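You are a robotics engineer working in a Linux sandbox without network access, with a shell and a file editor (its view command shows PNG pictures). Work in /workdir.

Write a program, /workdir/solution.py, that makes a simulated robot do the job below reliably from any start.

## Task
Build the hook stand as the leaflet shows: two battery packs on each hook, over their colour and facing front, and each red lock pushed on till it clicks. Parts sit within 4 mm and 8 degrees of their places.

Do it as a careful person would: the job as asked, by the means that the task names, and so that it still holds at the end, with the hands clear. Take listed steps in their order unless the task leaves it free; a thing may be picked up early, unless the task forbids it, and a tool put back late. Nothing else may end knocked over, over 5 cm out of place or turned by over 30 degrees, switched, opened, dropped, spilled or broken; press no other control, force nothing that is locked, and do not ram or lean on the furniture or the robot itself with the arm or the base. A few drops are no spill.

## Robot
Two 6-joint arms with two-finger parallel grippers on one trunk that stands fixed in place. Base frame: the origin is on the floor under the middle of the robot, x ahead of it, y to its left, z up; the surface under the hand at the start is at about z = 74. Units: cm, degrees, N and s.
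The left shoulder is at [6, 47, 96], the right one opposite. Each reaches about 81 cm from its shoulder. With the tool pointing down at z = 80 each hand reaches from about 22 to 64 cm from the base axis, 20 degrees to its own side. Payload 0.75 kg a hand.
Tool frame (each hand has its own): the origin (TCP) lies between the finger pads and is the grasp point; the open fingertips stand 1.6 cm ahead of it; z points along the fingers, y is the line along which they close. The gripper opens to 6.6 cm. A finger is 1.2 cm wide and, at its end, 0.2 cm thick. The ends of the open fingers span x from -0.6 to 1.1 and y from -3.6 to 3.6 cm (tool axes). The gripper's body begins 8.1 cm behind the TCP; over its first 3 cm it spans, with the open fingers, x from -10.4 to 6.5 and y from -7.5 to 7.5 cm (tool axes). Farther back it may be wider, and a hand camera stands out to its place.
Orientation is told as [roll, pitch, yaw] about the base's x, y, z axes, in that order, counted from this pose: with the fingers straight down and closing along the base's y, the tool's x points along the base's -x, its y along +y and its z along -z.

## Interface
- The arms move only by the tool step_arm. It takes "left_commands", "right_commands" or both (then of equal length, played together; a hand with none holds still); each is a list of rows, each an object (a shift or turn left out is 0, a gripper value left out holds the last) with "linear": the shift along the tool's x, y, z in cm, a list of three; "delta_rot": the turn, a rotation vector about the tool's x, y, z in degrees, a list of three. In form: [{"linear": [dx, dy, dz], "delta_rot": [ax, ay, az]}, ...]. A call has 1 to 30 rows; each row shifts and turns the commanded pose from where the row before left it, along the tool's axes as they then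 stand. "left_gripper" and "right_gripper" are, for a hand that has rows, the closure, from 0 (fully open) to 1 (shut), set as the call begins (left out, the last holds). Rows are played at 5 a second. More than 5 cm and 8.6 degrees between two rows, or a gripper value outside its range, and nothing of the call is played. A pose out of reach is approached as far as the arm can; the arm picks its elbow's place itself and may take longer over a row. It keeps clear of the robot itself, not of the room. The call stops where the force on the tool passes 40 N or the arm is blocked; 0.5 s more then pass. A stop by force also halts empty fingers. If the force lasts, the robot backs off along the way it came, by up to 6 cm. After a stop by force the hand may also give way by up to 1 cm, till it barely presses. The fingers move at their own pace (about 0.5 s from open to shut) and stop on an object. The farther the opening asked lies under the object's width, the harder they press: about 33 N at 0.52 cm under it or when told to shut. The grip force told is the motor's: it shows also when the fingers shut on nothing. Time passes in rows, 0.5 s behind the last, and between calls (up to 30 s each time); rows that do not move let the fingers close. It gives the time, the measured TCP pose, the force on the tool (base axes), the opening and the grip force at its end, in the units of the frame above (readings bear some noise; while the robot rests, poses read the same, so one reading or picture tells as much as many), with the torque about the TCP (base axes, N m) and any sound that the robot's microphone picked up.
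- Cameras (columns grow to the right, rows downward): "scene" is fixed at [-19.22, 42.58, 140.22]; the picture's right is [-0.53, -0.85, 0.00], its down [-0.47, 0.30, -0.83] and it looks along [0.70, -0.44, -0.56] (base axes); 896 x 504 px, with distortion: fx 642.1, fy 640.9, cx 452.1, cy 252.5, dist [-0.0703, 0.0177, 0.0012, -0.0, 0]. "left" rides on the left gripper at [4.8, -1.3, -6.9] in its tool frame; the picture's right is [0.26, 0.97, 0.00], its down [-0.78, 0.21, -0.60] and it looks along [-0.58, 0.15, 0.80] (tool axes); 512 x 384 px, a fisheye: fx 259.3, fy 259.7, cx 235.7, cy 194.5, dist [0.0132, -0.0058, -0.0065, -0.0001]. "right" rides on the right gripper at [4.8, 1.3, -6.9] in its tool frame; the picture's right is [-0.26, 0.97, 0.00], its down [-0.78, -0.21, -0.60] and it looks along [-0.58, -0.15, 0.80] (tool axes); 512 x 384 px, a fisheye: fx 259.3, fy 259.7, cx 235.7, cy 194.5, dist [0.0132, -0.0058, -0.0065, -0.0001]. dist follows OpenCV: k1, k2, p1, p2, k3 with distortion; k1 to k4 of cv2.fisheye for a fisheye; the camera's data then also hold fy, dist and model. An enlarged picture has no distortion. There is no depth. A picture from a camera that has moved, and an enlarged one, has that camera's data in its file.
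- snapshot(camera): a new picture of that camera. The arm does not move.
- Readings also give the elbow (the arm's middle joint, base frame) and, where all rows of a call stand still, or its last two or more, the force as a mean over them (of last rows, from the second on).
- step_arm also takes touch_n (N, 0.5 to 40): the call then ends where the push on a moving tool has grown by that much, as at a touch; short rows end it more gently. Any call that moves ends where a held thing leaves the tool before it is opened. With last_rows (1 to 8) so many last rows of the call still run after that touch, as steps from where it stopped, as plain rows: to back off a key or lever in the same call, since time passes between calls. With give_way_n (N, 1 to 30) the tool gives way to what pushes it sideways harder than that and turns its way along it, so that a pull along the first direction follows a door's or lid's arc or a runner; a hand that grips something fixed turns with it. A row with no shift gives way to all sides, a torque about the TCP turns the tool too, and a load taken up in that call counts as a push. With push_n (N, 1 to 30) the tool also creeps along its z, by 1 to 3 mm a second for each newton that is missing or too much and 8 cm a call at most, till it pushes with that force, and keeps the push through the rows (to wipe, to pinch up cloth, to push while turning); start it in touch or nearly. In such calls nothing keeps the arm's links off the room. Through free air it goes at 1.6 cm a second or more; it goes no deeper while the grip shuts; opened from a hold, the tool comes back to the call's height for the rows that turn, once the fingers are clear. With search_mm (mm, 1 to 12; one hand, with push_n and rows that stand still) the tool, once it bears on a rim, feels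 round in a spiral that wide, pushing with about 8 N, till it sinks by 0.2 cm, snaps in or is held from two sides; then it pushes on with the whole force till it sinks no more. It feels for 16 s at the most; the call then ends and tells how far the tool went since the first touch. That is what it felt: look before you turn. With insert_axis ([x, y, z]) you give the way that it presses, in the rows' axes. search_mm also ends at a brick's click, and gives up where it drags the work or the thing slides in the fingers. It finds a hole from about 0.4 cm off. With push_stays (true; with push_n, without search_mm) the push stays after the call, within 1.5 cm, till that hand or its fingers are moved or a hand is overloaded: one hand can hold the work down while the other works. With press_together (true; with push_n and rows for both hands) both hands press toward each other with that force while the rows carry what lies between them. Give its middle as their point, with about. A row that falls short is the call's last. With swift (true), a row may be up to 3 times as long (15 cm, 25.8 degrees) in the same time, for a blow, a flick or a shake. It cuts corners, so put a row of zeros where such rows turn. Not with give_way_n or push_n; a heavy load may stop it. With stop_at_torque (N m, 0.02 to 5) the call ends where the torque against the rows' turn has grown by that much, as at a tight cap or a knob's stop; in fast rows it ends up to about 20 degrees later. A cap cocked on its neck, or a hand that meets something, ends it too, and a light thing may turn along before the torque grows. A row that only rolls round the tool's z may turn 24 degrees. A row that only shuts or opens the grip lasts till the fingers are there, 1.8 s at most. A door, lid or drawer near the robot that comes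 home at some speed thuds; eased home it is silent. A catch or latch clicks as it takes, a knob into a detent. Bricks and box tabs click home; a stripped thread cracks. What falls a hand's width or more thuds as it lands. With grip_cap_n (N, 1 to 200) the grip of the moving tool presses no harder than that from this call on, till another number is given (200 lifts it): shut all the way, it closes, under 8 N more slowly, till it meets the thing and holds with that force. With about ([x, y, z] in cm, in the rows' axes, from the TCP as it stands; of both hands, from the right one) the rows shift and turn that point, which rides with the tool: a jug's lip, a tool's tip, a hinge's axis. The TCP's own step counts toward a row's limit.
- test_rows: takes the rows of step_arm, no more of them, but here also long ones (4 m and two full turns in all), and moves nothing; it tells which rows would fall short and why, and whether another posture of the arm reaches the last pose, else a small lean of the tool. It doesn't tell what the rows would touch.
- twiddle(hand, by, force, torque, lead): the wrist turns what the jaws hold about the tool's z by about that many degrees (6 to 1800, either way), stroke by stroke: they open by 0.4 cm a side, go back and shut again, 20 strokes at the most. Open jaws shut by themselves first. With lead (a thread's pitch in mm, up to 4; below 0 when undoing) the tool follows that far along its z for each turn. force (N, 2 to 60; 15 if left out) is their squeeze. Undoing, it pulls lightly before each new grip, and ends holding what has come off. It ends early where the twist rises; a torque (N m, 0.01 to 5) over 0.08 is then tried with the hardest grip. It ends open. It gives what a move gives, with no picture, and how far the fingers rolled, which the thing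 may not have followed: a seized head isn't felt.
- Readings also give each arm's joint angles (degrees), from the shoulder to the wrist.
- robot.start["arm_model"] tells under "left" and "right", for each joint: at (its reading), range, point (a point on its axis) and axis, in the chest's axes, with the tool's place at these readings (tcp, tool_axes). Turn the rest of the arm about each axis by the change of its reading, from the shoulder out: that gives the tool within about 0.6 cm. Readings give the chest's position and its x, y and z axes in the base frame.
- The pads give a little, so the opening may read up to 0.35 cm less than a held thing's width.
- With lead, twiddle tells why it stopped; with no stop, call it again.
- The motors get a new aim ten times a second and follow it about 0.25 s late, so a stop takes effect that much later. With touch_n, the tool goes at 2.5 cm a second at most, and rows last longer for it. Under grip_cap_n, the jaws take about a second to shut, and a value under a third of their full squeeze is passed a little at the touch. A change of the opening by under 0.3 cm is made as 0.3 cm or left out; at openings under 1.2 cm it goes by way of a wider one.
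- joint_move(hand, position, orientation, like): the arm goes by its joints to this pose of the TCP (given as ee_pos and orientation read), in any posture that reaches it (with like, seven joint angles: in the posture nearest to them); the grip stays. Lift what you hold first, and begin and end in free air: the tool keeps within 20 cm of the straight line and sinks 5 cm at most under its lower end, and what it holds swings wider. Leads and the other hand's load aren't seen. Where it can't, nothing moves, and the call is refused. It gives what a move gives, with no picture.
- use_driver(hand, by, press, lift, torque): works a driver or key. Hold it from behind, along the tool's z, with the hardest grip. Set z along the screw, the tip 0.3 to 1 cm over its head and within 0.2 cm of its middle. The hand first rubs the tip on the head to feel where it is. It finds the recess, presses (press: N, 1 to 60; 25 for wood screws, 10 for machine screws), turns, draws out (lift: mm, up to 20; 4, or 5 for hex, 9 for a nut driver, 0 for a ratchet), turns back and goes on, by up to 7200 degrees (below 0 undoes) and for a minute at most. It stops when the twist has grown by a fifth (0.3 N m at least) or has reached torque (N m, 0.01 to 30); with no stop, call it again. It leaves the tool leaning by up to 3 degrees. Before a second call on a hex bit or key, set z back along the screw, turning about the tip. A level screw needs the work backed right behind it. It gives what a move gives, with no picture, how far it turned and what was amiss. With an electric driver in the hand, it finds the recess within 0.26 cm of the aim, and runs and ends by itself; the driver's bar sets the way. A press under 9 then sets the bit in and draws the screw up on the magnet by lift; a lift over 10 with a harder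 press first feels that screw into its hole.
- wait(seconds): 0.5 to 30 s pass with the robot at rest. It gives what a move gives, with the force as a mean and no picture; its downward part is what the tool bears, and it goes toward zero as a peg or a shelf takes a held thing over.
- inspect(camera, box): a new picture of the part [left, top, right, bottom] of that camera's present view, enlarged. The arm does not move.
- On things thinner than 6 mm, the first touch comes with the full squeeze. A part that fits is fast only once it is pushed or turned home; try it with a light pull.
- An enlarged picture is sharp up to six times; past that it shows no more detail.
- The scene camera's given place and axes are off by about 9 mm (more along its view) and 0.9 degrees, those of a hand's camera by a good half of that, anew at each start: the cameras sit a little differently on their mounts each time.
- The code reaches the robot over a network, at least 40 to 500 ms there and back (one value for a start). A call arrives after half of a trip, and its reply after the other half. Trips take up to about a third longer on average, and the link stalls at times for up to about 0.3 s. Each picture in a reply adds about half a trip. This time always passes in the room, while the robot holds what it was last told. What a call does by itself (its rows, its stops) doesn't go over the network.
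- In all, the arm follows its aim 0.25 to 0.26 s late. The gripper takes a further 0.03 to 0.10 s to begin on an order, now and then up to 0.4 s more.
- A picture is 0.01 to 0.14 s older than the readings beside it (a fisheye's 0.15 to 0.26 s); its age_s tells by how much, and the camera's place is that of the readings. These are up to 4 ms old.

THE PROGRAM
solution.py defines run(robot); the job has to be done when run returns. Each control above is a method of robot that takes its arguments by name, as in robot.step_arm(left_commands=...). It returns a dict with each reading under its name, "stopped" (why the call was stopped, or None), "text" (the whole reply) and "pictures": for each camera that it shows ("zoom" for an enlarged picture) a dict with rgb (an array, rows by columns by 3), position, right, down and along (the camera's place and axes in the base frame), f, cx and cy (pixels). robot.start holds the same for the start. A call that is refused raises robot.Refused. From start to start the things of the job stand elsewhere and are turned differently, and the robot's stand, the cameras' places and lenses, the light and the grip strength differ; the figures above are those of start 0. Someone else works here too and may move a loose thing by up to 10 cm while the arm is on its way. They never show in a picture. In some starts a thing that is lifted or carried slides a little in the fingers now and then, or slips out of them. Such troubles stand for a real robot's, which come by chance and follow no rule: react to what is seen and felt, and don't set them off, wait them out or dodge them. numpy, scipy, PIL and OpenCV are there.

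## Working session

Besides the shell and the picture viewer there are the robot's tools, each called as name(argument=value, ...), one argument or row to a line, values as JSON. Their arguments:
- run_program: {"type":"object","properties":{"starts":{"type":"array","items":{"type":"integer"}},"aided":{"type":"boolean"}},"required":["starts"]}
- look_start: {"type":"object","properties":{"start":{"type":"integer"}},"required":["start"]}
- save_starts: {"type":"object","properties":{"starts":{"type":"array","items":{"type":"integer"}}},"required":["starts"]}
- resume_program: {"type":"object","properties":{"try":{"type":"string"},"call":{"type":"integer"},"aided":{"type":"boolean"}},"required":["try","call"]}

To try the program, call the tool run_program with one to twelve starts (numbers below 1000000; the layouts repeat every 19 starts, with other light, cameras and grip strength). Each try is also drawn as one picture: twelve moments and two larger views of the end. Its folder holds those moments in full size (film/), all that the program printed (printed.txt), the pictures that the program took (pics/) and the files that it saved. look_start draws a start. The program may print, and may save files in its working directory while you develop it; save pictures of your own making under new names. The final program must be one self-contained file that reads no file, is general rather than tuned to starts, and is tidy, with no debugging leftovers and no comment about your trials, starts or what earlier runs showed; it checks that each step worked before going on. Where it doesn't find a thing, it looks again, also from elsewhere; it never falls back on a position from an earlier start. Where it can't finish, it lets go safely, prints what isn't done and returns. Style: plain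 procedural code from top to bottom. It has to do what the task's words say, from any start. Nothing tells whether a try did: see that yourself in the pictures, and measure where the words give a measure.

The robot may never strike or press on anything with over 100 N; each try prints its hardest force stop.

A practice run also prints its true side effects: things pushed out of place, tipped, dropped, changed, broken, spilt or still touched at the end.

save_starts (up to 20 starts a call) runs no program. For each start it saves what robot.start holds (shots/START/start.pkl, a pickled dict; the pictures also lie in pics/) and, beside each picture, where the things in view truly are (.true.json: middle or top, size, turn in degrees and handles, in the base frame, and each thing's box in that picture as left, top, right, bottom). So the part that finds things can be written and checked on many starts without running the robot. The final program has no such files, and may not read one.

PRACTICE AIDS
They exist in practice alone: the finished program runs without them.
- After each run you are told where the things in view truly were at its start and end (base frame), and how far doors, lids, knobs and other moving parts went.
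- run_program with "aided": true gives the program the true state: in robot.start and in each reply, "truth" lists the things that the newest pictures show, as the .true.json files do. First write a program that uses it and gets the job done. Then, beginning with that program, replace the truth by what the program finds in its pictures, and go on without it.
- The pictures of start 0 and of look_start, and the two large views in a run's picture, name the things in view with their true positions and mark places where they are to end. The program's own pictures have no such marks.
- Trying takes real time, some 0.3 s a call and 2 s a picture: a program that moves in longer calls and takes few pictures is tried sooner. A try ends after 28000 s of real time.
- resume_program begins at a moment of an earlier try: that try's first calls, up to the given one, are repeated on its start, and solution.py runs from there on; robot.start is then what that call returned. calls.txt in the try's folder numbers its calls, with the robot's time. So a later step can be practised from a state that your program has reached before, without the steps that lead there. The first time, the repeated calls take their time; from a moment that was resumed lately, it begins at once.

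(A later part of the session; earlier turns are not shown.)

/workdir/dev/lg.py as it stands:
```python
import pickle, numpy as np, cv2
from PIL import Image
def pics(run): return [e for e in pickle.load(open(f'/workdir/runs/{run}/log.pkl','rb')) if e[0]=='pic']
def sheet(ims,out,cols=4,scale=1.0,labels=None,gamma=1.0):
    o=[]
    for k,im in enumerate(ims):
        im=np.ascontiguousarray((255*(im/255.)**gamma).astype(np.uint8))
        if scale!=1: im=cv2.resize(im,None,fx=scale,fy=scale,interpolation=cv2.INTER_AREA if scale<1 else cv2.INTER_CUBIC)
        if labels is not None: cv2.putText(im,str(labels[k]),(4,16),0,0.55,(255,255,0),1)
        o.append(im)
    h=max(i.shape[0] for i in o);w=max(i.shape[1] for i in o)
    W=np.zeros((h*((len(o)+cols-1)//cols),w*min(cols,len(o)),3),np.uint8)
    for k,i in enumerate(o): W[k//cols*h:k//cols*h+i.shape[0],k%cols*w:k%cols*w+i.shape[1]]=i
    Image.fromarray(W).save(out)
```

```bash
cd /workdir/src; cat d_job.py e_steps.py f_fit.py
```

```text
# ---------------------------------------------------------------- finding the kit

def likeness(picture, material):
    """For each pixel, from 0 to 1: how much it looks like this strong colour."""
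    colour, wanted = tint(picture['image'])[..., :2], TINTS[MATERIALS.index(material), :2]
    along = colour @ wanted / (wanted @ wanted)
    across = colour @ (wanted[::-1] * [1, -1]) / (wanted @ wanted) / np.maximum(along, 0.5)
    return (np.clip((along - 0.45) / 0.25, 0, 1) * np.exp(-(across / 0.35) ** 2)).astype(np.float32)


def find_kit(w, picture):
    """Slides the kit's pattern of coloured things over the table till it matches the picture."""
    marks = [(colour, (-11.2, y, 0.6)) for colour, y in LABELS.items()] + [('red', (-13.5, y, 0.9)) for y in RACK_PLACES]
    marks += [(colour, (x, y, 7)) for x, y, colour in PACK_SLOTS]
    grid = box(np.arange(35, 80), np.arange(-25, 26), np.arange(-15, 16, 5))
    places = pose(grid * [1, 1, 0] + [0, 0, BOARD_TOP], grid * [0, 0, 1])
    camera = where(w, picture['camera'])
    blur = picture['f'] * (0.015 if picture['camera'] == 'scene camera' else 0.05)
    at = project(picture, carry(inv(camera) @ places, np.array([point for _, point in marks])))
    seen = ((at > 0) & (at < picture['image'].shape[1::-1])).all(2)
    score = 0
    for colour in {colour for colour, _ in marks}:
        near = np.sqrt(cv2.GaussianBlur(likeness(picture, colour), (0, 0), blur)).clip(0, 0.5) * 2
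        score = score + (pixels(near, at) * seen)[:, [c == colour for c, _ in marks]].sum(1)
    put(w, 'kit', None, places[score.argmax()], (0.05, 0.05, 2.5, 1.5, 1.5, 0.1))
    return score.max()


def start_world(robot):
    w = {'robot': robot, 'nodes': {}, 'P': np.zeros((0, 0)), 'heard': ''}
    for hand in SIDE:
        add_node(w, hand, (0.7, 0.7, 0.7, 2.2, 2.2, 2.2), parent=None, zero=np.zeros(6))
    take_readings(w, robot.start)
    for eye, lens in robot.start['pictures'].items():
        parent = eye if eye in SIDE else None
        mount = inv(w['nodes'][eye]['tool'] if parent else np.eye(4)) @ camera_reading(lens)
        spread = (0.4, 0.4, 0.4, 0.35, 0.35, 0.7) if parent else (0.7, 0.7, 0.7, 0.6, 0.6, 1.3)
        add_node(w, eye + ' camera', spread, parent=parent, T=mount, mount=mount, lens=lens)
    add_node(w, 'kit', np.zeros(6), parent=None, T=pose((55, 0, BOARD_TOP)), shape=make_shape(kit_solids(), 5))
    add_node(w, 'stand', (0.03, 0.03, 0.5, 0.2, 0.2, 0.02), parent='kit', T=pose((-0.53, 0, 0)), shape=make_shape(stand_solids(), 5))

    def add_part(name, kind, solids, at, spread):
        add_node(w, name, spread, parent='kit', T=pose(at), shape=make_shape(solids), kind=kind)

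    bar = make_kind(bar_solids(), 'bar', spin('z', (0, 180)))
    hook = make_kind(hook_solids(), 'hook', spin('z', (0,)))
    pack = make_kind(pack_solids('teal'), 'pack', spin('z', (0,)))
    lock = make_kind(lock_solids(), 'lock', spin('x', np.arange(0, 360, 22.5)))
    add_part('crossbar', bar, bar_solids(), (-20, 0, 0), (0.1, 1, 0.5, 0.15, 0.4, 0.03))
    for k, y in enumerate(RACK_PLACES):
        add_part('hook %d' % (k + 1), hook, hook_solids(), (3.5, y, 5.53), (0.5, 1.5, 1.5, 0.08, 0.3, 0.08))
        add_part('lock %d' % (k + 1), lock, lock_solids(), (-13.5, y, 0.9), (0.1, 0.5, 3, 0.25, 0.15, 0.03))
    for x, y, colour in PACK_SLOTS:
        name = '%s pack %d' % (colour, 1 + ('%s pack 1' % colour in w['nodes']))
        add_part(name, pack, pack_solids(colour), (x, y, 4.75), (0.3, 1.5, 1.5, 0.1, 0.4, 0.04))
    return w


SURVEY = [((46, 14, 79, 0, 87, 31), 6.6), ((59, 10, 91, -14, 58, 104), 1.5),
          ((42, -4, 107, -6, 42, -140), 4.0), ((25, -1, 98, 0, 82, 25), 6.6)]


def survey(w):
    """Finds the kit, then learns the errors of both arms and of all cameras from a few views of it."""
    for hand in SIDE:
        reset_aim(w, hand)
    picture = take_picture(w, 'scene')
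    find_kit(w, picture)
    observe(w, picture)
    for hand in SIDE:
        rest(w, hand)
    for hand in SIDE:
        for posture, opening in SURVEY:
            travel(w, hand, np.array(posture, float), **{hand + '_gripper': 1 - opening / FULL_OPENING})
            picture = take_picture(w, hand)
            measure(w, picture, [hand])
            observe(w, picture)
        rest(w, hand)


# ---------------------------------------------------------------- looking

def points_of(w, *names):
    return np.vstack([carry(where(w, name), w['nodes'][name]['shape']['points']) for name in names])


def around(w, name, centre, half):
    return carry(where(w, name), box(*[span(half, c) for c in centre]))


def look(w, eye, *names, points=None):
    """Corrects the estimate by a picture of these things; returns the first one's support (None: not in view)."""
    picture = take_picture(w, eye, points_of(w, *names) if points is None else points)
    return observe(w, picture, names).get(names[0])


def confirm(w, eye, *names, **options):
    support = look(w, eye, *names, **options)
    if support is not None and support < 0.6:
        raise Setback('the %s is not where it was thought to be' % names[0])


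def share_seen(scene, eye, points):
    return (cast(scene, eye, points - eye)[0] > 1 - 1.0 / norm(points - eye, axis=1)).mean()


def aim_camera(w, hand, points, distance, unlike=(), leave_out=()):
    """Moves a hand to where its camera has a free view of the points, from a side unlike these directions."""
    target = (points.min(0) + points.max(0)) / 2
    angles = box(np.arange(-90, 91, 22.5), np.arange(0, 76, 15), (0, 90, 180, 270))
    tools = (pose(target) @ spin('z', angles[:, 0]) @ spin('y', -angles[:, 1]) @ DOWN @ spin('z', angles[:, 2])
             @ pose((-3.5, 0, -distance)))
    q, eyes = inverse(hand, tools), (tools @ w['nodes'][hand + ' camera']['T'])[:, :3, 3]
    costs = strain(q) + np.abs(q - joints(w, hand)).max(1) / 200
    for direction in unlike:
        costs += 2 * (unit(target - eyes) @ unit(direction)) ** 4
    hiding, scene = obstacles(w, hand, leave_out), obstacles(w, hand)
    some = points[::max(len(points) // 30, 1)]
    for k in np.nonzero(costs < costs.min() + 4)[0]:
        costs[k] += 4 * (1 - share_seen(hiding, eyes[k], some)) - 4
    for k in np.argsort(costs)[:min(40, np.isfinite(costs).sum())]:
        if arm_room(hand, q[k:k + 1], *hand_points(hand, w['nodes'][hand]['width']), scene)[0] > 1.5:
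            return travel(w, hand, q[k])
    raise Setback('the %s hand finds no place to look from' % hand)


def view_of(w, eye, name):
    return where(w, name)[:3, 3] - where(w, eye + ' camera')[:3, 3]


# ---------------------------------------------------------------- handling parts

SQUEEZE = {'bar': 200, 'hook': 200, 'lock': 200, 'pack': 8}


def rename_frame(w, name, symmetry):
    """Describes a part by its frame turned by one of its symmetries."""
    node = w['nodes'][name]
    F = np.eye(len(w['P']))
    F[node['slot'], node['slot']] = adjoint(symmetry)
    w['P'] = F @ w['P'] @ F.T
    node['T'] = node['T'] @ inv(symmetry)


def may_have_slid(w, name, amount=1.0):
    """Admits that a held part may have turned or shifted between the pads."""
    hand = w['nodes'][name]['parent']
    loosen(w, name, amount * np.array([1, 2.5, 1, 0.15, 0.04, 0.15]), w['nodes'][hand]['grasp']['point'])


def still_holds(w, hand):
    arm = w['nodes'][hand]
    return held_by(w, hand) is not None and arm['width'] > max(arm['grasp']['width'] - 0.7, 0.1)


def let_go(w, hand, name, parent):
    """Opens the hand, leaves the part with its new parent and backs off."""
    attach(w, name, parent)
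    set_grip(w, hand, opening_for(w['nodes'][hand]['grasp']))
    go_straight(w, hand, backed_off(where(w, hand)), step=1.0)


def take(w, hand, name, grasp):
    """Closes the hand on a part that rests somewhere or that the other hand holds."""
    node = w['nodes'][name]
    giver = node['parent'] if node['parent'] in SIDE else None
    set_grip(w, hand, opening_for(grasp))
    travel(w, hand, backed_off(where(w, name) @ grasp['tool']))
    loosen(w, name, (0.3, 0.3, 1.5, 0.2, 0.2, 0.05))
    for distance in (2.0, 0):
        confirm(w, hand, name)
        settle(w, hand, backed_off(where(w, name) @ grasp['tool'], distance), within=0.4 if distance else 0.2, step=1.0)
    confirm(w, hand, name)
    if norm((where(w, hand, name) - grasp['tool'])[:3, 3]) > 0.2:
        settle(w, hand, where(w, name) @ grasp['tool'], within=0.15)
    set_grip(w, hand, 0, SQUEEZE[node['kind']['name']])
    if not -0.5 < w['nodes'][hand]['width'] - grasp['width'] < 0.3:
        set_grip(w, hand, opening_for(grasp))
        go_straight(w, hand, backed_off(where(w, hand)))
        raise Setback('the %s hand missed the %s' % (hand, name))
    w['nodes'][hand]['grasp'] = grasp
    if giver:
        let_go(w, giver, name, hand)
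    put(w, name, hand, inv(grasp['tool']), np.zeros(6))
    loosen(w, name, (2, 2, 2, 0.15, 0.1, 0.15), grasp['point'])
    if not giver:
        go_straight(w, hand, pose((0, 0, 3.2)) @ where(w, hand), step=0.8)
    confirm(w, hand, name)
    if giver:
        rest(w, giver)


def fetch(w, name, way):
    """Gets the part into a hand that can take it along its way; returns that hand."""
    for _ in range(5):
        chain = plan(w, name, way)[1]
        if chain is None:
            raise Setback('no hand can take the %s to its place' % name)
        holder = w['nodes'][name]['parent']
        if holder not in SIDE:
            rest(w, OTHER[chain[0][0]])
            take(w, chain[0][0], name, chain[0][1])
        elif len(chain) > 1:
            hand, grasp, part = chain[1]
            travel(w, holder, part @ inv(w['nodes'][name]['T']))
            may_have_slid(w, name)
            confirm(w, holder, name)
            take(w, hand, name, grasp)
        else:
            symmetry = inv(chain[0][1]['symmetry'])
            rename_frame(w, name, symmetry)
            w['nodes'][holder]['grasp'] = turned(chain[0][1], symmetry)
            return holder
    raise Setback('the %s goes from hand to hand in vain' % name)


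def tool_for(w, name, base, goal):
    """The tool pose that gives the held part this pose in the base's frame."""
    return where(w, base) @ goal @ inv(w['nodes'][name]['T'])


def misses(w, name, base, goal, points):
    """How far these points of the part are from where the goal pose has them, in the base's axes."""
    return carry(where(w, name, base), np.array(points, float)) - carry(goal, np.array(points, float))


def ease(w, hand, T, most=6.0, within=0.17):
    """Moves gently to the tool pose T, pushing with about so many N at most; True if it got there."""
    arm = w['nodes'][hand]
    drift = arm['drift']
    for _ in range(5):
        reply = go_straight(w, hand, T, step=0.5, pace=0.6)
        there = norm((where(w, hand) - T)[:3, 3]) < within
        if there or norm(reply[hand + '_mean force']) > most:
            break
    arm['drift'] = drift
    return there


def line_up(w, name, base, goal, keys, across, eyes, points=None):
    """Looks and corrects till the held part's key points are where the goal has them, across the way in."""
    hand = w['nodes'][name]['parent']
    for _ in range(2):
        for eye in eyes:
            look(w, eye, name, base, points=points)
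        for _ in range(4):
            off = np.abs(misses(w, name, base, goal, keys)).max(0)
            if off[across].max() < 0.1 and off.max() < 0.25:
                break
            go_straight(w, hand, tool_for(w, name, base, goal), step=0.7, pace=1.0)


# ---------------------------------------------------------------- mounting parts

# For each kind of part: the points that must be in place, the axes across its way in, the step of that
# way at which it has entered, what to photograph (from its place) and how it may settle when let go.
MOUNTING = {
    'bar': ([(0, -16, 0), (0, 16, 0)], [0, 1], 2, box(span(1), span(17), (0, 7)), (1, 1, 0.5, 0.1, 0.15, 0.3)),
    'hook': ([(0, -1.2, -2), (0, 1.2, -2)], [0, 1], 4, box((-5, 3), span(4), (-3, 5)), (1, 2, 2, 0.1, 0.15, 0.2)),
    'pack': ([(0, 0, HOLE_MIDDLE)], [1, 2], 2, box((-6.5, 3), span(5), (-3, 7)), (2, 3, 3, 0.15, 0.1, 0.1)),
    'lock': ([(1, 0, 0)], [1, 2], 2, box((-3, 5), span(3.5), span(3.5)), (2, 2, 2, 0.1, 0.1, 0.1))}
GIVE = np.array([0.65, 0.16, 0.15, 0.64, 0.28, 0.6])     # degrees of aim that make a joint press with 1 N m


def way_in(kind, goal):
    """A part's poses from clear of its place, by the mouth, to home."""
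    tip, up = PEG_TIP - goal[0, 3], HANG_POINT - HOLE_MIDDLE
    return goal @ pose({
        'bar': [(0, 0, 3.6), (0, 0, 2.5), (0, 0, 1.3), (0, 0, -0.1)],
        'hook': [(-0.3, 0, 3.6), (-0.3, 0, 2.7), (-0.3, 0, 2.1), (0.1, 0, 2.1), (0, 0, 1), (0, 0, -0.1)],
        'pack': [(tip - 1.5, 0, up), (tip - 0.45, 0, up), (tip + 1, 0, up), (0, 0, up), (0, 0, 0.08)],
        'lock': [(-2.6, 0, 0), (-1.5, 0, 0), (-0.4, 0, 0), (0, 0, 0)]}[kind])


def press(w, hand, q, force):
    """Makes the hand, which is stopped by something in the posture q, press on it with this force (base axes)."""
    torque = np.degrees(0.01) * (force @ forward(hand, q)[:3, :3]) @ screws(hand, q)[3:]
    return play(w, hand, [q], free=False, extra=GIVE * torque, pace=1.2)


def hold_stand(w, hand, y):
    """Presses the stand's foot down with the shut fingers, as near to this y of the stand as the hand can get."""
    choices = box(np.arange(-12, 13, 3), np.arange(-90, 91, 22.5), (15, 30, 45, 60), (0, 90, 180, 270))
    spots = pose(np.outer(choices[:, 0], (0, 1, 0)) + [-10, 0, 0.6])
    tools = (where(w, 'stand') @ spots @ spin('z', choices[:, 1]) @ spin('y', -choices[:, 2]) @ DOWN
             @ spin('z', choices[:, 3]) @ pose((-0.35, 0, -1.6)))
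    q = inverse(hand, pose(np.outer((1.8, 3.5), (0, 0, 1))) @ tools[:, None])
    costs = strain(q).max(1) + np.abs(choices[:, 0] - y) / 6 + choices[:, 2] / 60
    scene = obstacles(w, hand)
    for k in np.argsort(costs)[:np.isfinite(costs).sum()]:
        if arm_room(hand, q[k], *hand_points(hand, 0), scene).min() > 1.2:
            set_grip(w, hand, 0)
            travel(w, hand, q[k, 1])
            go_straight(w, hand, tools[k], step=0.7, pace=0.8, free=False)
            press(w, hand, joints(w, hand), np.array([0, 0, -22]))
            return True
    return False


def click_home(w, hand, name, base):
    """Pushes a lock on, harder and harder till it snaps, while the other hand holds the stand."""
    helper = OTHER[hand]
    holding = hold_stand(w, helper, where(w, base, 'stand')[1, 3])
    q, start, along = joints(w, hand), where(w, hand), where(w, base)[:3, 0]
    w['heard'] = ''
    try:
        for force in np.arange(10, 36, 3):
            press(w, hand, q, force * along)
            print('   push', force, DBG['last'][hand + '_mean force'], (where(w, hand) - start)[:3, 3], DBG['last'][helper + '_mean force'])
            if 'snap' in w['heard'] or (where(w, hand) - start)[:3, 3] @ along > 1.2:
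                break
    finally:
        press(w, hand, joints(w, hand), 0 * along)
        if holding:
            press(w, helper, joints(w, helper), 0 * along)
            go_straight(w, helper, pose((0, 0, 3.5)) @ where(w, helper), step=1.0)
            rest(w, helper)
    loosen(w, 'stand', (0, 0, 0.7, 0.2, 0.2, 0))
    if 'snap' not in w['heard']:
        raise Setback('the %s does not click' % name)


def is_home(w, name, base, goal):
    node = w['nodes'][name]
    points = {'bar': box(0, span(16), (0, 3)), 'hook': box((0, -4), span(1.2), -1.5),
              'pack': box(0, span(2), 2), 'lock': box(span(1), 0, 0)}[node['kind']['name']]
    off = min(norm(misses(w, name, base, goal @ s, points), axis=1).max() for s in node['kind']['symmetries'])
    return node['parent'] not in SIDE and not node.get('lost') and off < 0.36


def mount(w, name, base, goal):
    """Takes a part to its place on the base, by sight and by touch, and checks that it stays there."""
    kind = w['nodes'][name]['kind']['name']
    keys, across, inside, view, settling = MOUNTING[kind]
    way = way_in(kind, goal)
    hand = fetch(w, name, where(w, base) @ way)
    rest(w, OTHER[hand])
    travel(w, hand, tool_for(w, name, base, blend(way[1], way[0] @ inv(way[1]) @ way[0])[-1]))
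    may_have_slid(w, name)
    points, eyes = carry(where(w, base) @ goal, view), (hand, 'scene')
    if kind == 'bar':
        unlike = [view_of(w, eye, name) for eye in eyes] + [np.array([0, 1, 0]), np.array([0, 0, 1])]
        aim_camera(w, OTHER[hand], points, 18, unlike, [name, base])
        eyes = (hand, OTHER[hand], 'scene')
    confirm(w, hand, name, base, points=points)
    for eye in eyes[1:]:
        look(w, eye, name, base, points=points)
    try:
        for _ in range(4):
            settle(w, hand, tool_for(w, name, base, way[0]), within=0.3)
            line_up(w, name, base, way[1], keys, across, eyes, points)
            for stop in way[2:inside + 1]:
                ease(w, hand, tool_for(w, name, base, stop))
            may_have_slid(w, name)
            for eye in eyes:
                look(w, eye, name, base, points=points)
            print('entered', misses(w, name, base, way[inside], keys).ravel())
            if np.abs(misses(w, name, base, way[inside], keys)).max() < 0.4:
                break
        else:
            raise Setback('the %s does not go onto the %s' % (name, base))
        for stop in way[inside + 1:]:
            ease(w, hand, tool_for(w, name, base, stop))
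            may_have_slid(w, name, 0.5)
            look(w, hand, name, base, points=points)
        if kind == 'lock':
            click_home(w, hand, name, base)
    except Setback:
        if still_holds(w, hand):
            ease(w, hand, tool_for(w, name, base, way[0]))
        raise
    let_go(w, hand, name, base)
    loosen(w, name, settling, keys[0] if kind == 'pack' else (0, 0, 0))
    supports = [look(w, eye, name, base, points=points_of(w, name)) or 0 for eye in eyes]
    print('final', twist(inv(goal) @ where(w, name, base)), np.array(supports))
    if max(supports) < 0.6 or not is_home(w, name, base, goal):
        raise Setback('the %s does not sit right' % name)


def steps_of_job():
    """(part, what it is mounted on, its pose there), in the leaflet's order."""
    hooks = ['hook %d' % (k + 1) for k in range(4)]
    steps = [('crossbar', 'stand', pose((0, 0, BAR_SEAT)))]
    steps += [(hook, 'crossbar', pose((0, y, NOTCH_FLOOR))) for hook, y in zip(hooks, LABELS.values())]
    for turn, x in ((1, -3.05), (2, -5.45)):
        steps += [('%s pack %d' % (colour, turn), hook, PEG @ pose((x, 0, -HANG_POINT))) for hook, colour in zip(hooks, LABELS)]
    return steps + [(hook.replace('hook', 'lock'), hook, PEG @ pose((PEG_TIP + 0.08, 0, 0))) for hook in hooks]
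```

```bash
cd /workdir/src; cat dbg.py x_b.py mk.sh view.py; cat resume.txt
```

```text
# ================================================================ practice harness
import pickle, time, os, sys
np.set_printoptions(precision=2, suppress=True, linewidth=200)
DBG = {'calls': 0, 'pic': 0, 'log': [], 't0': time.time(), 'wait': 0.0, 'truth': None, 'clock': 0}


say = print


def print(*a):
    if os.path.basename(sys.argv[0]) in ('view.py', 'refine.py') or sys.argv[0].startswith('/tmp/t'): say(*a)
    else:
        with open('log.txt', 'a') as f: say(*a, file=f)


class Spy:
    def __init__(s, robot):
        s.robot = robot; s.start = robot.start; s.Refused = robot.Refused

    def __getattr__(s, name):
        def call(**kw):
            t = time.time()
            try:
                r = getattr(s.robot, name)(**kw)
            finally:
                DBG['calls'] += 1; DBG['wait'] += time.time() - t
            if r.get('truth'): DBG['truth'] = r['truth']
            DBG['clock'] = r.get('clock', DBG['clock']); DBG['last'] = r
            odd = [l for l in r.get('text', '').split('\n') if l.strip() and not l.startswith(('clock', 'left_', 'right_', 'chest', 'right joints', 'left joints'))]
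            if odd and name != 'inspect' or r.get('stopped'): print('   [call %d %s]' % (DBG['calls'], name), r.get('stopped'), odd, [k for k in r if not k.startswith(('clock', 'left', 'right', 'chest', 'text', 'stopped', 'pictures'))])
            return r
        return call


def stamp(): return '[c%d p%d %.0fs cpu%.0f]' % (DBG['calls'], DBG['pic'], time.time() - DBG['t0'], time.time() - DBG['t0'] - DBG['wait'])


def bare(w):
    nodes = {n: {k: (v['name'] if k == 'kind' else v) for k, v in node.items() if k not in ('shape', 'lens')} for n, node in w['nodes'].items()}
    return pickle.loads(pickle.dumps(dict({k: v for k, v in w.items() if k != 'robot'}, nodes=nodes)))


def restore(w, saved):
    for k, v in saved.items():
        if k != 'nodes': w[k] = v
    for n, node in saved['nodes'].items():
        if 'grasp' in node: node['grasp'].setdefault('risk', 0)
        w['nodes'][n].pop('lost', None); w['nodes'][n].update({k: v for k, v in node.items() if k != 'kind'})


def checkpoint(w, tag):
    pickle.dump((DBG['calls'], DBG['pic'], bare(w), {n: v['lens'] for n, v in w['nodes'].items() if 'lens' in v}, tag), open('ck_%04d.pkl' % DBG['calls'], 'wb')); print('==', tag, stamp())


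_take_picture, _measure = take_picture, measure


def take_picture(w, eye, points=None):
    picture = _take_picture(w, eye, points); DBG['pic'] += 1; picture['n'] = DBG['pic']
    zoom = DBG['last']['pictures']['zoom']
    small = {k: v for k, v in picture.items() if k != 'image'}; small['jpg'] = cv2.imencode('.jpg', zoom['rgb'], [1, 95, cv2.IMWRITE_JPEG_SAMPLING_FACTOR, cv2.IMWRITE_JPEG_SAMPLING_FACTOR_444])[1]
    state = bare(w); state['P'] = state['P'].astype(np.float64)
    os.makedirs('st', exist_ok=True); pickle.dump((small, state, DBG['calls'], DBG['truth']), open('st/%03d.pkl' % DBG['pic'], 'wb'))
    return picture


def measure(w, picture, names, *a, **k):
    r = _measure(w, picture, names, *a, **k)
    if r and 'jumped' in r: print('   jump', names[0], 'p%s' % picture.get('n'), r['twist'], '%.2f' % r['support'])
    if r: DBG['log'].append('%s%s %d %.2f (%.1f,%.2f)' % (names[0].replace(' pack ', '').replace(' ', ''), '+' * (len(names) > 1) + '!JUMP' * ('jumped' in r), r['points'], r['support'], norm(r['twist'][:3]), norm(r['twist'][3:])))
    return r


_observe = observe


def observe(w, picture, *a, **k):
    s = _observe(w, picture, *a, **k)
    open('fits.txt', 'a').write('p%s %s: %s\n' % (picture.get('n'), picture['camera'][:-7], '; '.join(DBG['log']))); DBG['log'].clear()
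    return s


_play = play
DBG['plays'] = []


def play(w, hand, path, *a, **k):
    arm = w['nodes'][hand]; before = arm['q'].copy(); aim0 = inverse(hand, arm['aim']); zero = arm['zero'].copy()
    r = _play(w, hand, path, *a, **k)
    DBG['plays'].append(dict(hand=hand, call=DBG['calls'], before=before, aim0=aim0, aim=inverse(hand, arm['aim']), path=np.array(path) - zero, after=arm['q'].copy(), free=k.get('free', True), load=held_by(w, hand), force=r[hand + '_contact_force']))
    if len(DBG['plays']) % 5 == 0: pickle.dump(DBG['plays'], open('plays.pkl', 'wb'))
    return r


def resumed(robot, path):
    class Fake: start = pickle.load(open('/workdir/shots/0/start.pkl', 'rb'))
    w = start_world(Fake); DBG['calls'], DBG['pic'], state, lenses, tag = pickle.load(open(path, 'rb')); restore(w, state)
    for n, lens in lenses.items(): w['nodes'][n]['lens'] = lens
    w['robot'] = Spy(robot); take_readings(w, robot.start)
    return w, tag


_plan = plan


def desc(chain):
    if chain is None: return 'NONE'
    o = []
    for h, g, m in chain:
        o.append('%s pt%s z%s y%s' % (h[0], g['point'].round(1).tolist(), g['tool'][:3, 2].round(1).tolist(), np.abs(g['tool'][:3, 1]).round(1).tolist()) + ('' if m is None else ' @%s' % m[:3, 3].round().tolist()))
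    return ' > '.join(o).replace('.0', '').replace(', ', ',').replace('-0,', '0,').replace('-0]', '0]')


def plan(w, name, *a, **k):
    r = _plan(w, name, *a, **k); print('plan', name, '%.1f' % r[0], desc(r[1]), 'width %.2f' % w['nodes'][r[1][0][0]]['width'] if r[1] else '', stamp()); return r


def run(robot):
    if 'pictures' in robot.start and len(robot.start['pictures']) == 3:
        w = start_world(Spy(robot)); survey(w); checkpoint(w, 'survey'); todo = steps_of_job()
    else:
        w, tag = resumed(robot, open('/workdir/src/resume.txt').read().strip()); todo = steps_of_job()
        todo = todo[(['survey'] + [s[0] for s in todo]).index(tag):]
    failed = []
    for name, base, goal in todo:
        if base in failed: failed.append(name); continue
        for attempt in range(2):
            try:
                mount(w, name, base, goal); checkpoint(w, name); break
            except Setback as e:
                print('SETBACK', e, stamp(), [w['nodes'][h]['width'] for h in SIDE]); checkpoint(w, 'setback ' + name)
                if w['nodes'][name]['parent'] in SIDE and not still_holds(w, w['nodes'][name]['parent']):
                    attach(w, name, 'kit'); w['nodes'][name]['lost'] = True
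                for h in SIDE:
                    if not held_by(w, h): rest(w, h)
                take_picture(w, 'scene'); print([(t) for t in DBG['truth'] or [] if w['nodes'][name]['kind']['name'] in str(t)])
                if w['nodes'][name].get('lost'): failed.append(name); break
        else:
            failed.append(name)
            if w['nodes'][name]['parent'] in SIDE: print('STUCK'); return
            w['nodes'][name]['lost'] = True
    for h in SIDE: rest(w, h)
    import resource; say('failed', failed, stamp(), resource.getrusage(0).ru_maxrss // 1000, 'MB')
#!/bin/bash
# mk.sh [extra files]: practice build
cd /workdir/src; cat a_base.py b_vision.py c_motion.py d_job.py e_steps.py f_fit.py "$@" > ../solution.py; python -m py_compile ../solution.py
"""view.py run pic... : overlays of the model (before the fit: cyan, after: magenta)"""
import sys; sys.path.insert(0,'/workdir/dev')
from lg import sheet
for f in ('a_base','b_vision','c_motion','d_job','e_steps','f_fit','dbg'): exec(open('/workdir/src/%s.py'%f).read())
observe,measure,take_picture=_observe,measure,_take_picture
class Fake:
    start=pickle.load(open('/workdir/shots/0/start.pkl','rb'))
_W=[]
def load(run,n):
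    if not _W: _W.append(start_world(Fake))
    w=_W[0]; pic,state,calls,truth=pickle.load(open('/workdir/runs/%s/st/%03d.pkl'%(run,n),'rb')); restore(w,state)
    pic['rgb']=cv2.imdecode(pic['jpg'],1); pic['image']=cv2.GaussianBlur(pic['rgb'].astype(np.float32)/255,(0,0),.8); pic['truth']=truth; pic['calls']=calls
    return w,pic
def overlay(w,pic,im,col,z=1):
    B=thing_bodies(w)+arm_bodies(w,'left')+arm_bodies(w,'right'); sc=scenery(B); cam=where(w,pic['camera'])
    for b in thing_bodies(w):
        o=outline(pic,cam,sc,b,7/z)
        if o:
            for p in np.round((project(pic,o[0])+.5)*z-.5).astype(int): cv2.circle(im,tuple(map(int,p)),1,col,-1)
def picture_of(run,n,mode='fit',z=1):
    w,pic=load(run,n); im=np.ascontiguousarray(cv2.resize((255*(pic['rgb']/255.)**.65).astype(np.uint8),None,fx=z,fy=z,interpolation=cv2.INTER_CUBIC))
    if mode in('both','pre'): overlay(w,pic,im,(0,255,255),z)
    if mode in('both','fit'): observe(w,pic); print(n,'; '.join(DBG['log'])); DBG['log'].clear(); overlay(w,pic,im,(255,0,255),z)
    return im
if __name__=='__main__':
    run,mode,scale,cols=sys.argv[1],sys.argv[2],float(sys.argv[3]),int(sys.argv[4]); N=list(map(int,sys.argv[5:]))
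    sheet([picture_of(run,n,mode,max(scale,1)) for n in N],'/tmp/a.png',cols,min(scale,1),labels=N)
def hit(w,pic,node,px,axis,val):
    M=where(w,pic['camera'],node); d=M[:3,:3]@np.r_[(np.array(px,float)-pic['centre'])/pic['f'],1]; o=M[:3,3]
    return (o+d*(val-o[axis])/d[axis]).round(2)
def scatter(series,xr,yr,title='',S=(260,220)):
    im=np.full((S[1],S[0],3),255,np.uint8); f=lambda x,y:(int((x-xr[0])/(xr[1]-xr[0])*(S[0]-10)+5),int((yr[1]-y)/(yr[1]-yr[0])*(S[1]-10)+5))
    for v in np.linspace(*yr,9): cv2.line(im,f(xr[0],v),f(xr[1],v),(150,150,150) if abs(v)<1e-9 else (225,225,225))
    cv2.line(im,f(0,yr[0]),f(0,yr[1]),(150,150,150))
    for x,y,c in series: cv2.circle(im,f(np.clip(x,*xr),np.clip(y,*yr)),2,c,-1)
    cv2.putText(im,title,(6,16),0,.45,(0,0,0)); return im
/workdir/runs/015_start0/ck_0281.pkl
```

```bash
cd /workdir/runs; cut -c1-260 019_start24/log.txt | head -70; ls 019_start24 | head -40
```

```text
== survey [c27 p9 33s cpu4]
plan crossbar 6.5 r pt[0,-7.4,1.4] z[0,0.5,-0.9] y[1,0,0] > l pt[0,0,1.6] z[1,-0.3,0] y[0,0,1] @[35,-3,86] width 6.58 [c27 p9 34s cpu5]
   jump stand p13 [ 0.03  0.78  1.15 -0.2   0.1   0.05] 0.83
plan crossbar 6.5 r pt[0,-7.4,1.4] z[0,0.5,-0.9] y[1,0,0] > l pt[0,0,1.6] z[1,-0.3,0] y[0,0,1] @[35,-3,86] width 0.94 [c37 p13 46s cpu6]
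plan crossbar 1.6 l pt[0,0,1.6] z[1,-0.3,0] y[0,0,1] width 3.04 [c52 p18 69s cpu8]
   jump stand p20 [ 0.31 -1.19 -0.98  1.18 -0.33  0.1 ] 0.97
   jump crossbar p20 [-0.31 -5.15 -1.49  1.   -0.42  0.09] 0.89
   jump crossbar p22 [ 0.07  5.17  0.97 -0.66  0.48  0.03] 0.80
   jump crossbar p23 [ 0.53 -4.96 -0.95  0.63 -0.42  0.04] 0.93
   jump crossbar p25 [ 0.05  4.9   1.04 -0.59  0.44 -0.04] 0.85
   jump crossbar p26 [ 0.27 -5.5  -1.11  0.49 -0.43  0.02] 0.92
   jump crossbar p29 [ 0.38 -1.28 -0.89  0.34 -0.02  0.01] 0.92
entered [-0.08 -0.2   0.71  0.25 -0.2   0.3 ]
   jump crossbar p38 [-0.02 -0.98 -1.28  0.29  0.01  0.01] 0.92
entered [-0.05 -0.06  0.09  0.08 -0.06 -0.06]
final [-0.69 -0.49 -0.2   0.02  0.09 -0.12] [0.87 0.94 0.85]
== crossbar [c92 p43 116s cpu14]
plan hook 1 11.3 r pt[-7.4,0,-1.4] z[0.7,0.3,-0.6] y[0,0.9,0.4] > l pt[-2.6,0,-1.5] z[0.4,-0.8,-0.3] y[0,0.4,0.9] @[41,-7,83] width 2.73 [c92 p43 117s cpu15]
   jump hook 1 p46 [-0.06 -0.35 -0.04  0.07  0.03 -0.01] 0.89
plan hook 1 9.3 r pt[-7.4,0,-1.4] z[0.8,0.3,-0.6] y[0,0.9,0.4] > l pt[-2.6,0,-1.5] z[0.4,-0.8,-0.3] y[0,0.4,0.9] @[41,-7,83] width 0.31 [c106 p47 134s cpu18]
   jump stand p48 [0.35 0.51 0.02 0.05 0.55 0.1 ] 0.98
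plan hook 1 1.2 l pt[-2.6,0,-1.5] z[0.5,-0.8,-0.3] y[0,0.4,0.9] width 0.31 [c120 p52 152s cpu20]
   jump stand p60 [ 0.02 -0.14 -0.43  0.14 -0.    0.  ] 0.97
entered [-0.33  0.04 -0.21 -0.37  0.04 -0.21]
   jump hook 1 p62 [ 1.13  3.14 -0.78 -0.08  0.52 -0.37] 0.88
final [ 0.96  2.23 -2.04 -0.24  0.12  0.11] [0.88 0.84]
SETBACK the hook 1 does not sit right [c144 p63 187s cpu25] [2.13, 2.13]
== setback hook 1 [c144 p63 187s cpu25]
[{'name': 'display hook', 'centre': [56.3, 16.0, 91.0], 'size': [2.4, 2.8, 9.9], 'yaw': -90.0, 'tilt': 88, 'foot_top_z': [89.4, 92.6]}, {'name': 'display hook', 'centre': [60.3, -23.0, 79.4], 'size': [2.4, 2.8, 9.9], 'yaw': -90.0, 'tilt': 88, 'foot_top_z': [77
plan hook 1 0.0 l pt[-2.6,0,-1.5] z[0.6,0,-0.8] y[0,1,0] width 2.13 [c146 p64 190s cpu25]
   jump hook 1 p65 [ 0.56 -4.87  2.83  0.27 -0.18 -0.16] 0.82
plan hook 1 0.0 l pt[-2.6,0,-1.5] z[0.6,0,-0.8] y[0,1,0] width 0.29 [c156 p68 208s cpu26]
   jump hook 1 p70 [-0.85  0.98  0.1  -0.13  0.04  0.29] 0.86
entered [-0.06 -0.04  0.   -0.06 -0.04  0.03]
final [ 0.72  0.44  0.29  0.04 -0.16  0.02] [0.8  0.72]
== hook 1 [c179 p79 249s cpu31]
plan hook 2 5.6 r pt[-7.4,0,-1.4] z[0.7,0.3,-0.6] y[0,0.9,0.4] width 2.13 [c179 p79 250s cpu31]
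plan hook 2 3.9 r pt[-7.4,0,-1.4] z[0.8,0.3,-0.6] y[0,0.9,0.4] width 0.31 [c191 p83 271s cpu34]
entered [-0.05  0.11  0.7  -0.06  0.11  0.7 ]
   jump hook 2 p96 [-0.59 -7.37 -2.16 -0.21 -0.25  0.99] 0.74
entered [-0.01 -0.04  1.04  0.08 -0.04  1.02]
SETBACK the right arm cannot go straight there [c231 p97 339s cpu44] [2.08, 0.31]
== setback hook 2 [c231 p97 339s cpu44]
[{'name': 'display hook', 'centre': [56.3, 16.0, 91.0], 'size': [2.4, 2.8, 9.9], 'yaw': -90.0, 'tilt': 88, 'foot_top_z': [89.4, 92.6]}, {'name': 'display hook', 'centre': [56.1, 8.8, 92.3], 'size': [2.4, 2.8, 9.9], 'yaw': -92.0, 'tilt': 98, 'foot_top_z': [90.2
plan hook 2 12.7 r pt[-7.4,0,-1.4] z[0.6,0.3,-0.7] y[0,0.9,0.4] > l pt[-2.6,0,-1.5] z[-0.2,0.4,0.9] y[0,0.9,0.4] @[32,-7,84] > r pt[-5.8,0,-1.5] z[0.9,0.4,-0.4] y[0,0.7,0.7] @[33,-7,83] width 0.31 [c232 p98 342s cpu45]
   jump hook 2 p99 [11.22  3.36 -0.06  0.07 -0.1  -0.83] 0.85
plan hook 2 7.5 l pt[-2.6,0,-1.5] z[-0.2,0.4,0.9] y[0,0.9,0.4] > r pt[-5.8,0,-1.5] z[0.9,0.4,-0.4] y[0,0.7,0.7] @[33,-7,83] width 0.31 [c249 p103 377s cpu47]
plan hook 2 2.5 r pt[-5.8,0,-1.5] z[0.9,0.3,-0.4] y[0,0.7,0.7] width 0.31 [c265 p108 404s cpu48]
entered [-0.02  0.11  0.49 -0.03  0.11  0.46]
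   jump hook 2 p117 [-0.88  0.7  -1.6   0.38  0.1  -0.42] 0.70
   jump hook 2 p120 [ 0.03 -2.06 -2.44  0.23 -0.65  0.6 ] 0.72
   jump hook 2 p122 [-0.05 -2.05 -2.02 -0.06 -0.5   0.48] 0.71
entered [-0.44  0.27  0.43 -0.47  0.27  0.36]
   jump hook 2 p125 [-1.31  0.04 -2.37  0.41  0.25 -0.46] 0.70
entered [-0.01  0.06  0.14 -0.03  0.06  0.11]
   [call 333 step_arm] None ['heard: thud'] ['heard', 'truth']
final [ 0.48 -0.99  0.43 -0.07  0.33  0.79] [0.43 0.21]
SETBACK the hook 2 does not sit right [c336 p131 527s cpu60] [2.11, 2.13]
== setback hook 2 [c336 p131 527s cpu60]
[{'name': 'display hook', 'centre': [56.3, 15.9, 91.0], 'size': [2.4, 2.8, 9.9], 'yaw': -90.0, 'tilt': 88, 'foot_top_z': [89.4, 92.6]}, {'name': 'display hook', 'centre': [61.2, 3.8, 76.3], 'size': [2.4, 2.8, 9.9], 'yaw': -149.0, 'tilt': 98, 'foot_top_z': [74.
plan hook 3 3.0 r pt[-5.8,0,-1.5] z[0.7,0,-0.7] y[0,1,0] width 2.13 [c338 p132 531s cpu61]
plan hook 3 2.1 r pt[-5.8,0,-1.5] z[0.8,0,-0.6] y[0,1,0] width 0.29 [c349 p136 544s cpu62]
   [call 350 step_arm] stopped in row 5 (right hand): the arm was blocked; the commanded pose is now the measured one ['stops so far: 1', 'stopped in row 5 (right hand): the arm was blocked; the commanded pose is now the measured one'] ['stops so far', 'truth'
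   [call 351 joint_move] None ['stops so far: 1'] ['stops so far', 'truth']
SETBACK the right arm stopped: stopped in row 5 (right hand): the arm was blocked; the commanded pose is now the measured one [c351 p136 547s cpu62] [2.11, 0.0]
== setback hook 3 [c351 p136 547s cpu62]
   [call 352 step_arm] None ['stops so far: 1'] ['stops so far', 'truth']
   [call 353 step_arm] None ['stops so far: 1'] ['stops so far', 'truth']
[{'name': 'display hook', 'centre': [56.3, 15.9, 91.0], 'size': [2.4, 2.8, 9.9], 'yaw': -90.0, 'tilt': 88, 'foot_top_z': [89.4, 92.6]}, {'name': 'display hook', 'centre': [61.1, 3.8, 76.3], 'size': [2.4, 2.8, 9.9], 'yaw': -149.0, 'tilt': 98, 'foot_top_z': [74.
plan hook 4 0.8 r pt[-2.6,0,-1.5] z[0.4,0.3,-0.8] y[0,0.9,0.4] width 0.00 [c354 p137 551s cpu62]
calls.txt
ck_0027.pkl
ck_0092.pkl
ck_0144.pkl
ck_0179.pkl
ck_0231.pkl
ck_0336.pkl
ck_0351.pkl
ck_0389.pkl
ck_0421.pkl
ck_0435.pkl
ck_0493.pkl
ck_0527.pkl
ck_0616.pkl
film
film.png
fits.txt
log.txt
pics
plays.pkl
printed.txt
solution.py
st
```

View /workdir/start0/pics/000_scene.png

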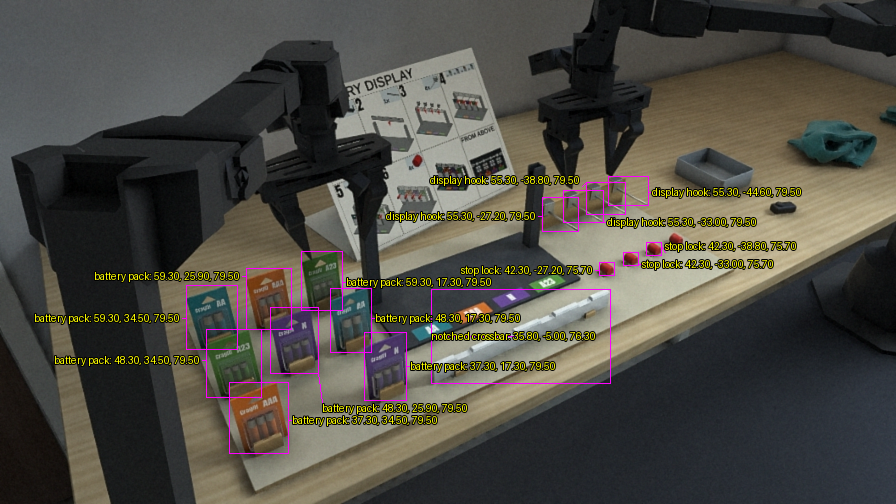

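```bash
cd /workdir/runs; for n in 21 36; do echo "#### $n"; grep -v "^\[{" 019_start$n/log.txt | cut -c1-200 | grep -v "^plan"; done
```

```text
#### 21
== survey [c27 p9 34s cpu5]
   jump crossbar p20 [-0.07  0.38 -1.27 -0.24 -0.13 -0.01] 0.87
entered [ 0.01  0.07 -0.06  0.01  0.07  0.1 ]
final [ 0.05 -0.62 -0.04  0.02  0.06 -0.03] [0.83 0.87 0.98]
== crossbar [c85 p34 109s cpu11]
entered [-0.04 -0.26  0.27  0.02 -0.26  0.26]
final [-0.04  1.56  0.33  0.02 -0.17  0.09] [0.84 0.85]
== hook 1 [c123 p49 155s cpu18]
   jump hook 2 p52 [ 0.29  0.34 -0.48 -0.28  0.07 -0.04] 0.91
   jump hook 2 p55 [-1.25 -2.37  0.06  0.56  0.12 -0.11] 0.87
   jump hook 2 p56 [ 0.76  2.48  0.2  -0.46 -0.11  0.11] 0.92
   jump hook 2 p60 [-0.7   1.09 -1.18 -0.41 -0.01 -0.05] 0.84
entered [0.04 0.04 0.22 0.03 0.04 0.07]
   jump hook 2 p62 [-0.08  0.79 -1.33 -0.36 -0.03 -0.06] 0.80
final [-0.12  2.71  0.41 -0.72  0.13 -0.01] [0.75 0.57]
SETBACK the hook 2 does not sit right [c162 p64 203s cpu27] [4.86, 2.11]
== setback hook 2 [c162 p64 203s cpu27]
   jump hook 2 p66 [-0.4  -5.8   0.05  0.56 -0.08  0.23] 0.79
entered [-0.02 -0.05 -0.06 -0.   -0.05 -0.06]
final [-0.69  0.7  -0.11  0.04  0.08  0.04] [0.79 0.77]
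== hook 2 [c203 p80 263s cpu32]
   jump hook 3 p89 [-0.01  0.27  0.04  0.01  0.03 -0.05] 0.83
entered [0.29 0.16 1.41 0.28 0.16 1.42]
   jump hook 3 p98 [-1.19 -1.06  0.29 -0.38 -0.2   0.69] 0.74
entered [-0.29 -0.25  0.66 -0.29 -0.25  0.6 ]
   jump hook 3 p99 [-0.81  1.18  0.27  0.36  0.28 -0.67] 0.83
   jump hook 3 p104 [-0.25 -0.25 -1.08 -0.27 -0.07  0.09] 0.72
entered [-0.23 -0.1   0.06 -0.18 -0.1   0.05]
final [-0.72 -0.16 -0.17  0.07  0.33 -0.21] [0.79 0.76]
SETBACK the hook 3 does not sit right [c269 p107 373s cpu47] [2.07, 2.11]
== setback hook 3 [c269 p107 373s cpu47]
entered [ 0.04 -0.08 -0.11  0.06 -0.08 -0.1 ]
   jump hook 3 p121 [-1.3  -9.17  0.94 -0.48  0.06  0.57] 0.89
final [ -2.66 -11.01  -0.88  -0.62  -0.04   0.64] [0.8  0.28]
SETBACK the hook 3 does not sit right [c302 p123 423s cpu53] [2.07, 2.07]
== setback hook 3 [c302 p123 423s cpu53]
   jump hook 4 p132 [-1.04  0.81 -2.35  0.03 -0.02  0.11] 0.83
   jump hook 4 p133 [ 2.15  0.37  2.9  -0.02 -0.02 -0.15] 0.85
   jump crossbar p136 [-0.3   1.95 -0.05 -0.03  0.05 -0.26] 0.85
entered [-0.06  0.04  0.12 -0.05  0.04  0.15]
final [-0.38  0.17 -0.06 -0.01  0.17 -0.01] [0.84 0.71]
== hook 4 [c336 p139 481s cpu61]
entered [ 0.03  0.03 -0.02]
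   jump hook 1 p152 [-0.28 -3.99  1.36  0.14  0.19  0.67] 0.80
   jump hook 1 p153 [-1.4   2.24 -0.09 -0.21 -0.   -0.43] 0.80
   jump hook 1 p155 [-0.93  1.24 -1.62  0.05 -0.16 -0.26] 0.78
final [ 3.66 -0.32  1.07  0.19  0.23 -0.1 ] [1.   0.98]
== teal pack 1 [c374 p155 532s cpu67]
entered [-0.09 -0.   -0.13]
final [ 0.03  0.14  0.09  0.04 -0.01 -0.02] [0.99 0.96]
== orange pack 1 [c407 p171 577s cpu72]
   jump hook 4 p181 [ 0.23  2.03  0.33  0.02 -0.02 -0.15] 0.77
entered [-0.03  0.05 -0.03]
   jump hook 4 p189 [ 0.05 -2.42 -1.88  0.1   0.13 -0.66] 0.79
   jump hook 4 p191 [ 1.71 -1.9   1.04 -0.02 -0.25  0.5 ] 0.76
   jump green pack 1 p191 [-2.82  4.81 -0.74 -0.43  0.03 -0.33] 0.93
   jump hook 4 p192 [-0.13  0.82 -1.07 -0.05  0.3   0.04] 0.78
final [-0.62  1.   -0.38 -0.02 -0.2   0.36] [0.93 0.97]
SETBACK the green pack 1 does not sit right [c456 p192 651s cpu81] [6.56, 6.56]
== setback green pack 1 [c456 p192 651s cpu81]
SETBACK the right arm finds no free way [c470 p197 671s cpu84] [6.56, 5.58]
== setback green pack 1 [c470 p197 671s cpu84]
STUCK
#### 36
== survey [c27 p9 36s cpu5]
   jump stand p10 [1.15 0.37 1.13 0.02 0.11 0.13] 0.92
   jump stand p14 [-1.27 -0.45 -2.13  0.12 -0.36 -0.  ] 0.98
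entered [-0.04  0.   -0.04  0.02  0.   -0.02]
final [ 0.03  0.32 -0.04  0.04  0.11  0.03] [0.98 0.9  0.9 ]
== crossbar [c66 p29 85s cpu9]
entered [-0.08 -0.18 -0.45 -0.08 -0.18 -0.43]
   jump stand p43 [ 0.22  0.36  0.03 -0.    0.03 -0.  ] 0.98
   jump stand p45 [-0.03  0.02 -0.05 -0.   -0.02 -0.  ] 0.98
entered [0.01 0.13 0.02 0.   0.13 0.01]
   jump hook 1 p50 [-1.27 -2.07  1.09 -0.05  0.25 -0.07] 0.73
final [-1.01 -1.99 -0.06 -0.01  0.26 -0.04] [0.75 0.73]
== hook 1 [c122 p50 152s cpu18]
entered [ 0.   -0.06  0.08  0.01 -0.07  0.07]
final [-0.23 -2.1  -0.75 -0.    0.02  0.02] [0.69 0.76]
== hook 2 [c154 p65 190s cpu24]
   jump hook 3 p71 [-0.22 -1.48 -3.05 -0.21  0.01  0.36] 0.78
entered [ 0.    0.02 -0.17 -0.01  0.02 -0.16]
final [ 0.85  0.22  0.53  0.01  0.11 -0.04] [0.71 0.62]
== hook 3 [c184 p80 239s cpu30]
   jump hook 4 p86 [ 0.45 -0.01 -3.3  -0.17 -0.02  0.29] 0.88
entered [-0.02  0.11  0.06 -0.05  0.11  0.07]
   jump crossbar p94 [ 0.21 -1.29 -0.02  0.02 -0.08 -0.03] 0.88
final [-0.58 -2.61  0.75 -0.13  0.19  0.2 ] [0.76 0.7 ]
== hook 4 [c216 p95 295s cpu36]
entered [-0.04 -0.04  0.  ]
   jump hook 1 p111 [ 1.21  1.12  0.34 -0.    0.14 -0.02] 0.69
final [ 2.85  1.62  1.87 -0.21  0.16  0.03] [1.   0.99]
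== teal pack 1 [c250 p111 351s cpu46]
entered [-0.02  0.03  0.03]
   jump hook 2 p126 [ 1.27  2.1   0.46  0.11 -0.03 -0.63] 0.86
final [-1.67 -1.77  0.55  0.09 -0.11  0.34] [0.96 1.  ]
SETBACK the orange pack 1 does not sit right [c283 p127 409s cpu52] [6.55, 2.13]
== setback orange pack 1 [c283 p127 409s cpu52]
SETBACK the right arm finds no free way [c296 p132 433s cpu55] [6.55, 5.57]
== setback orange pack 1 [c296 p132 433s cpu55]
STUCK
```

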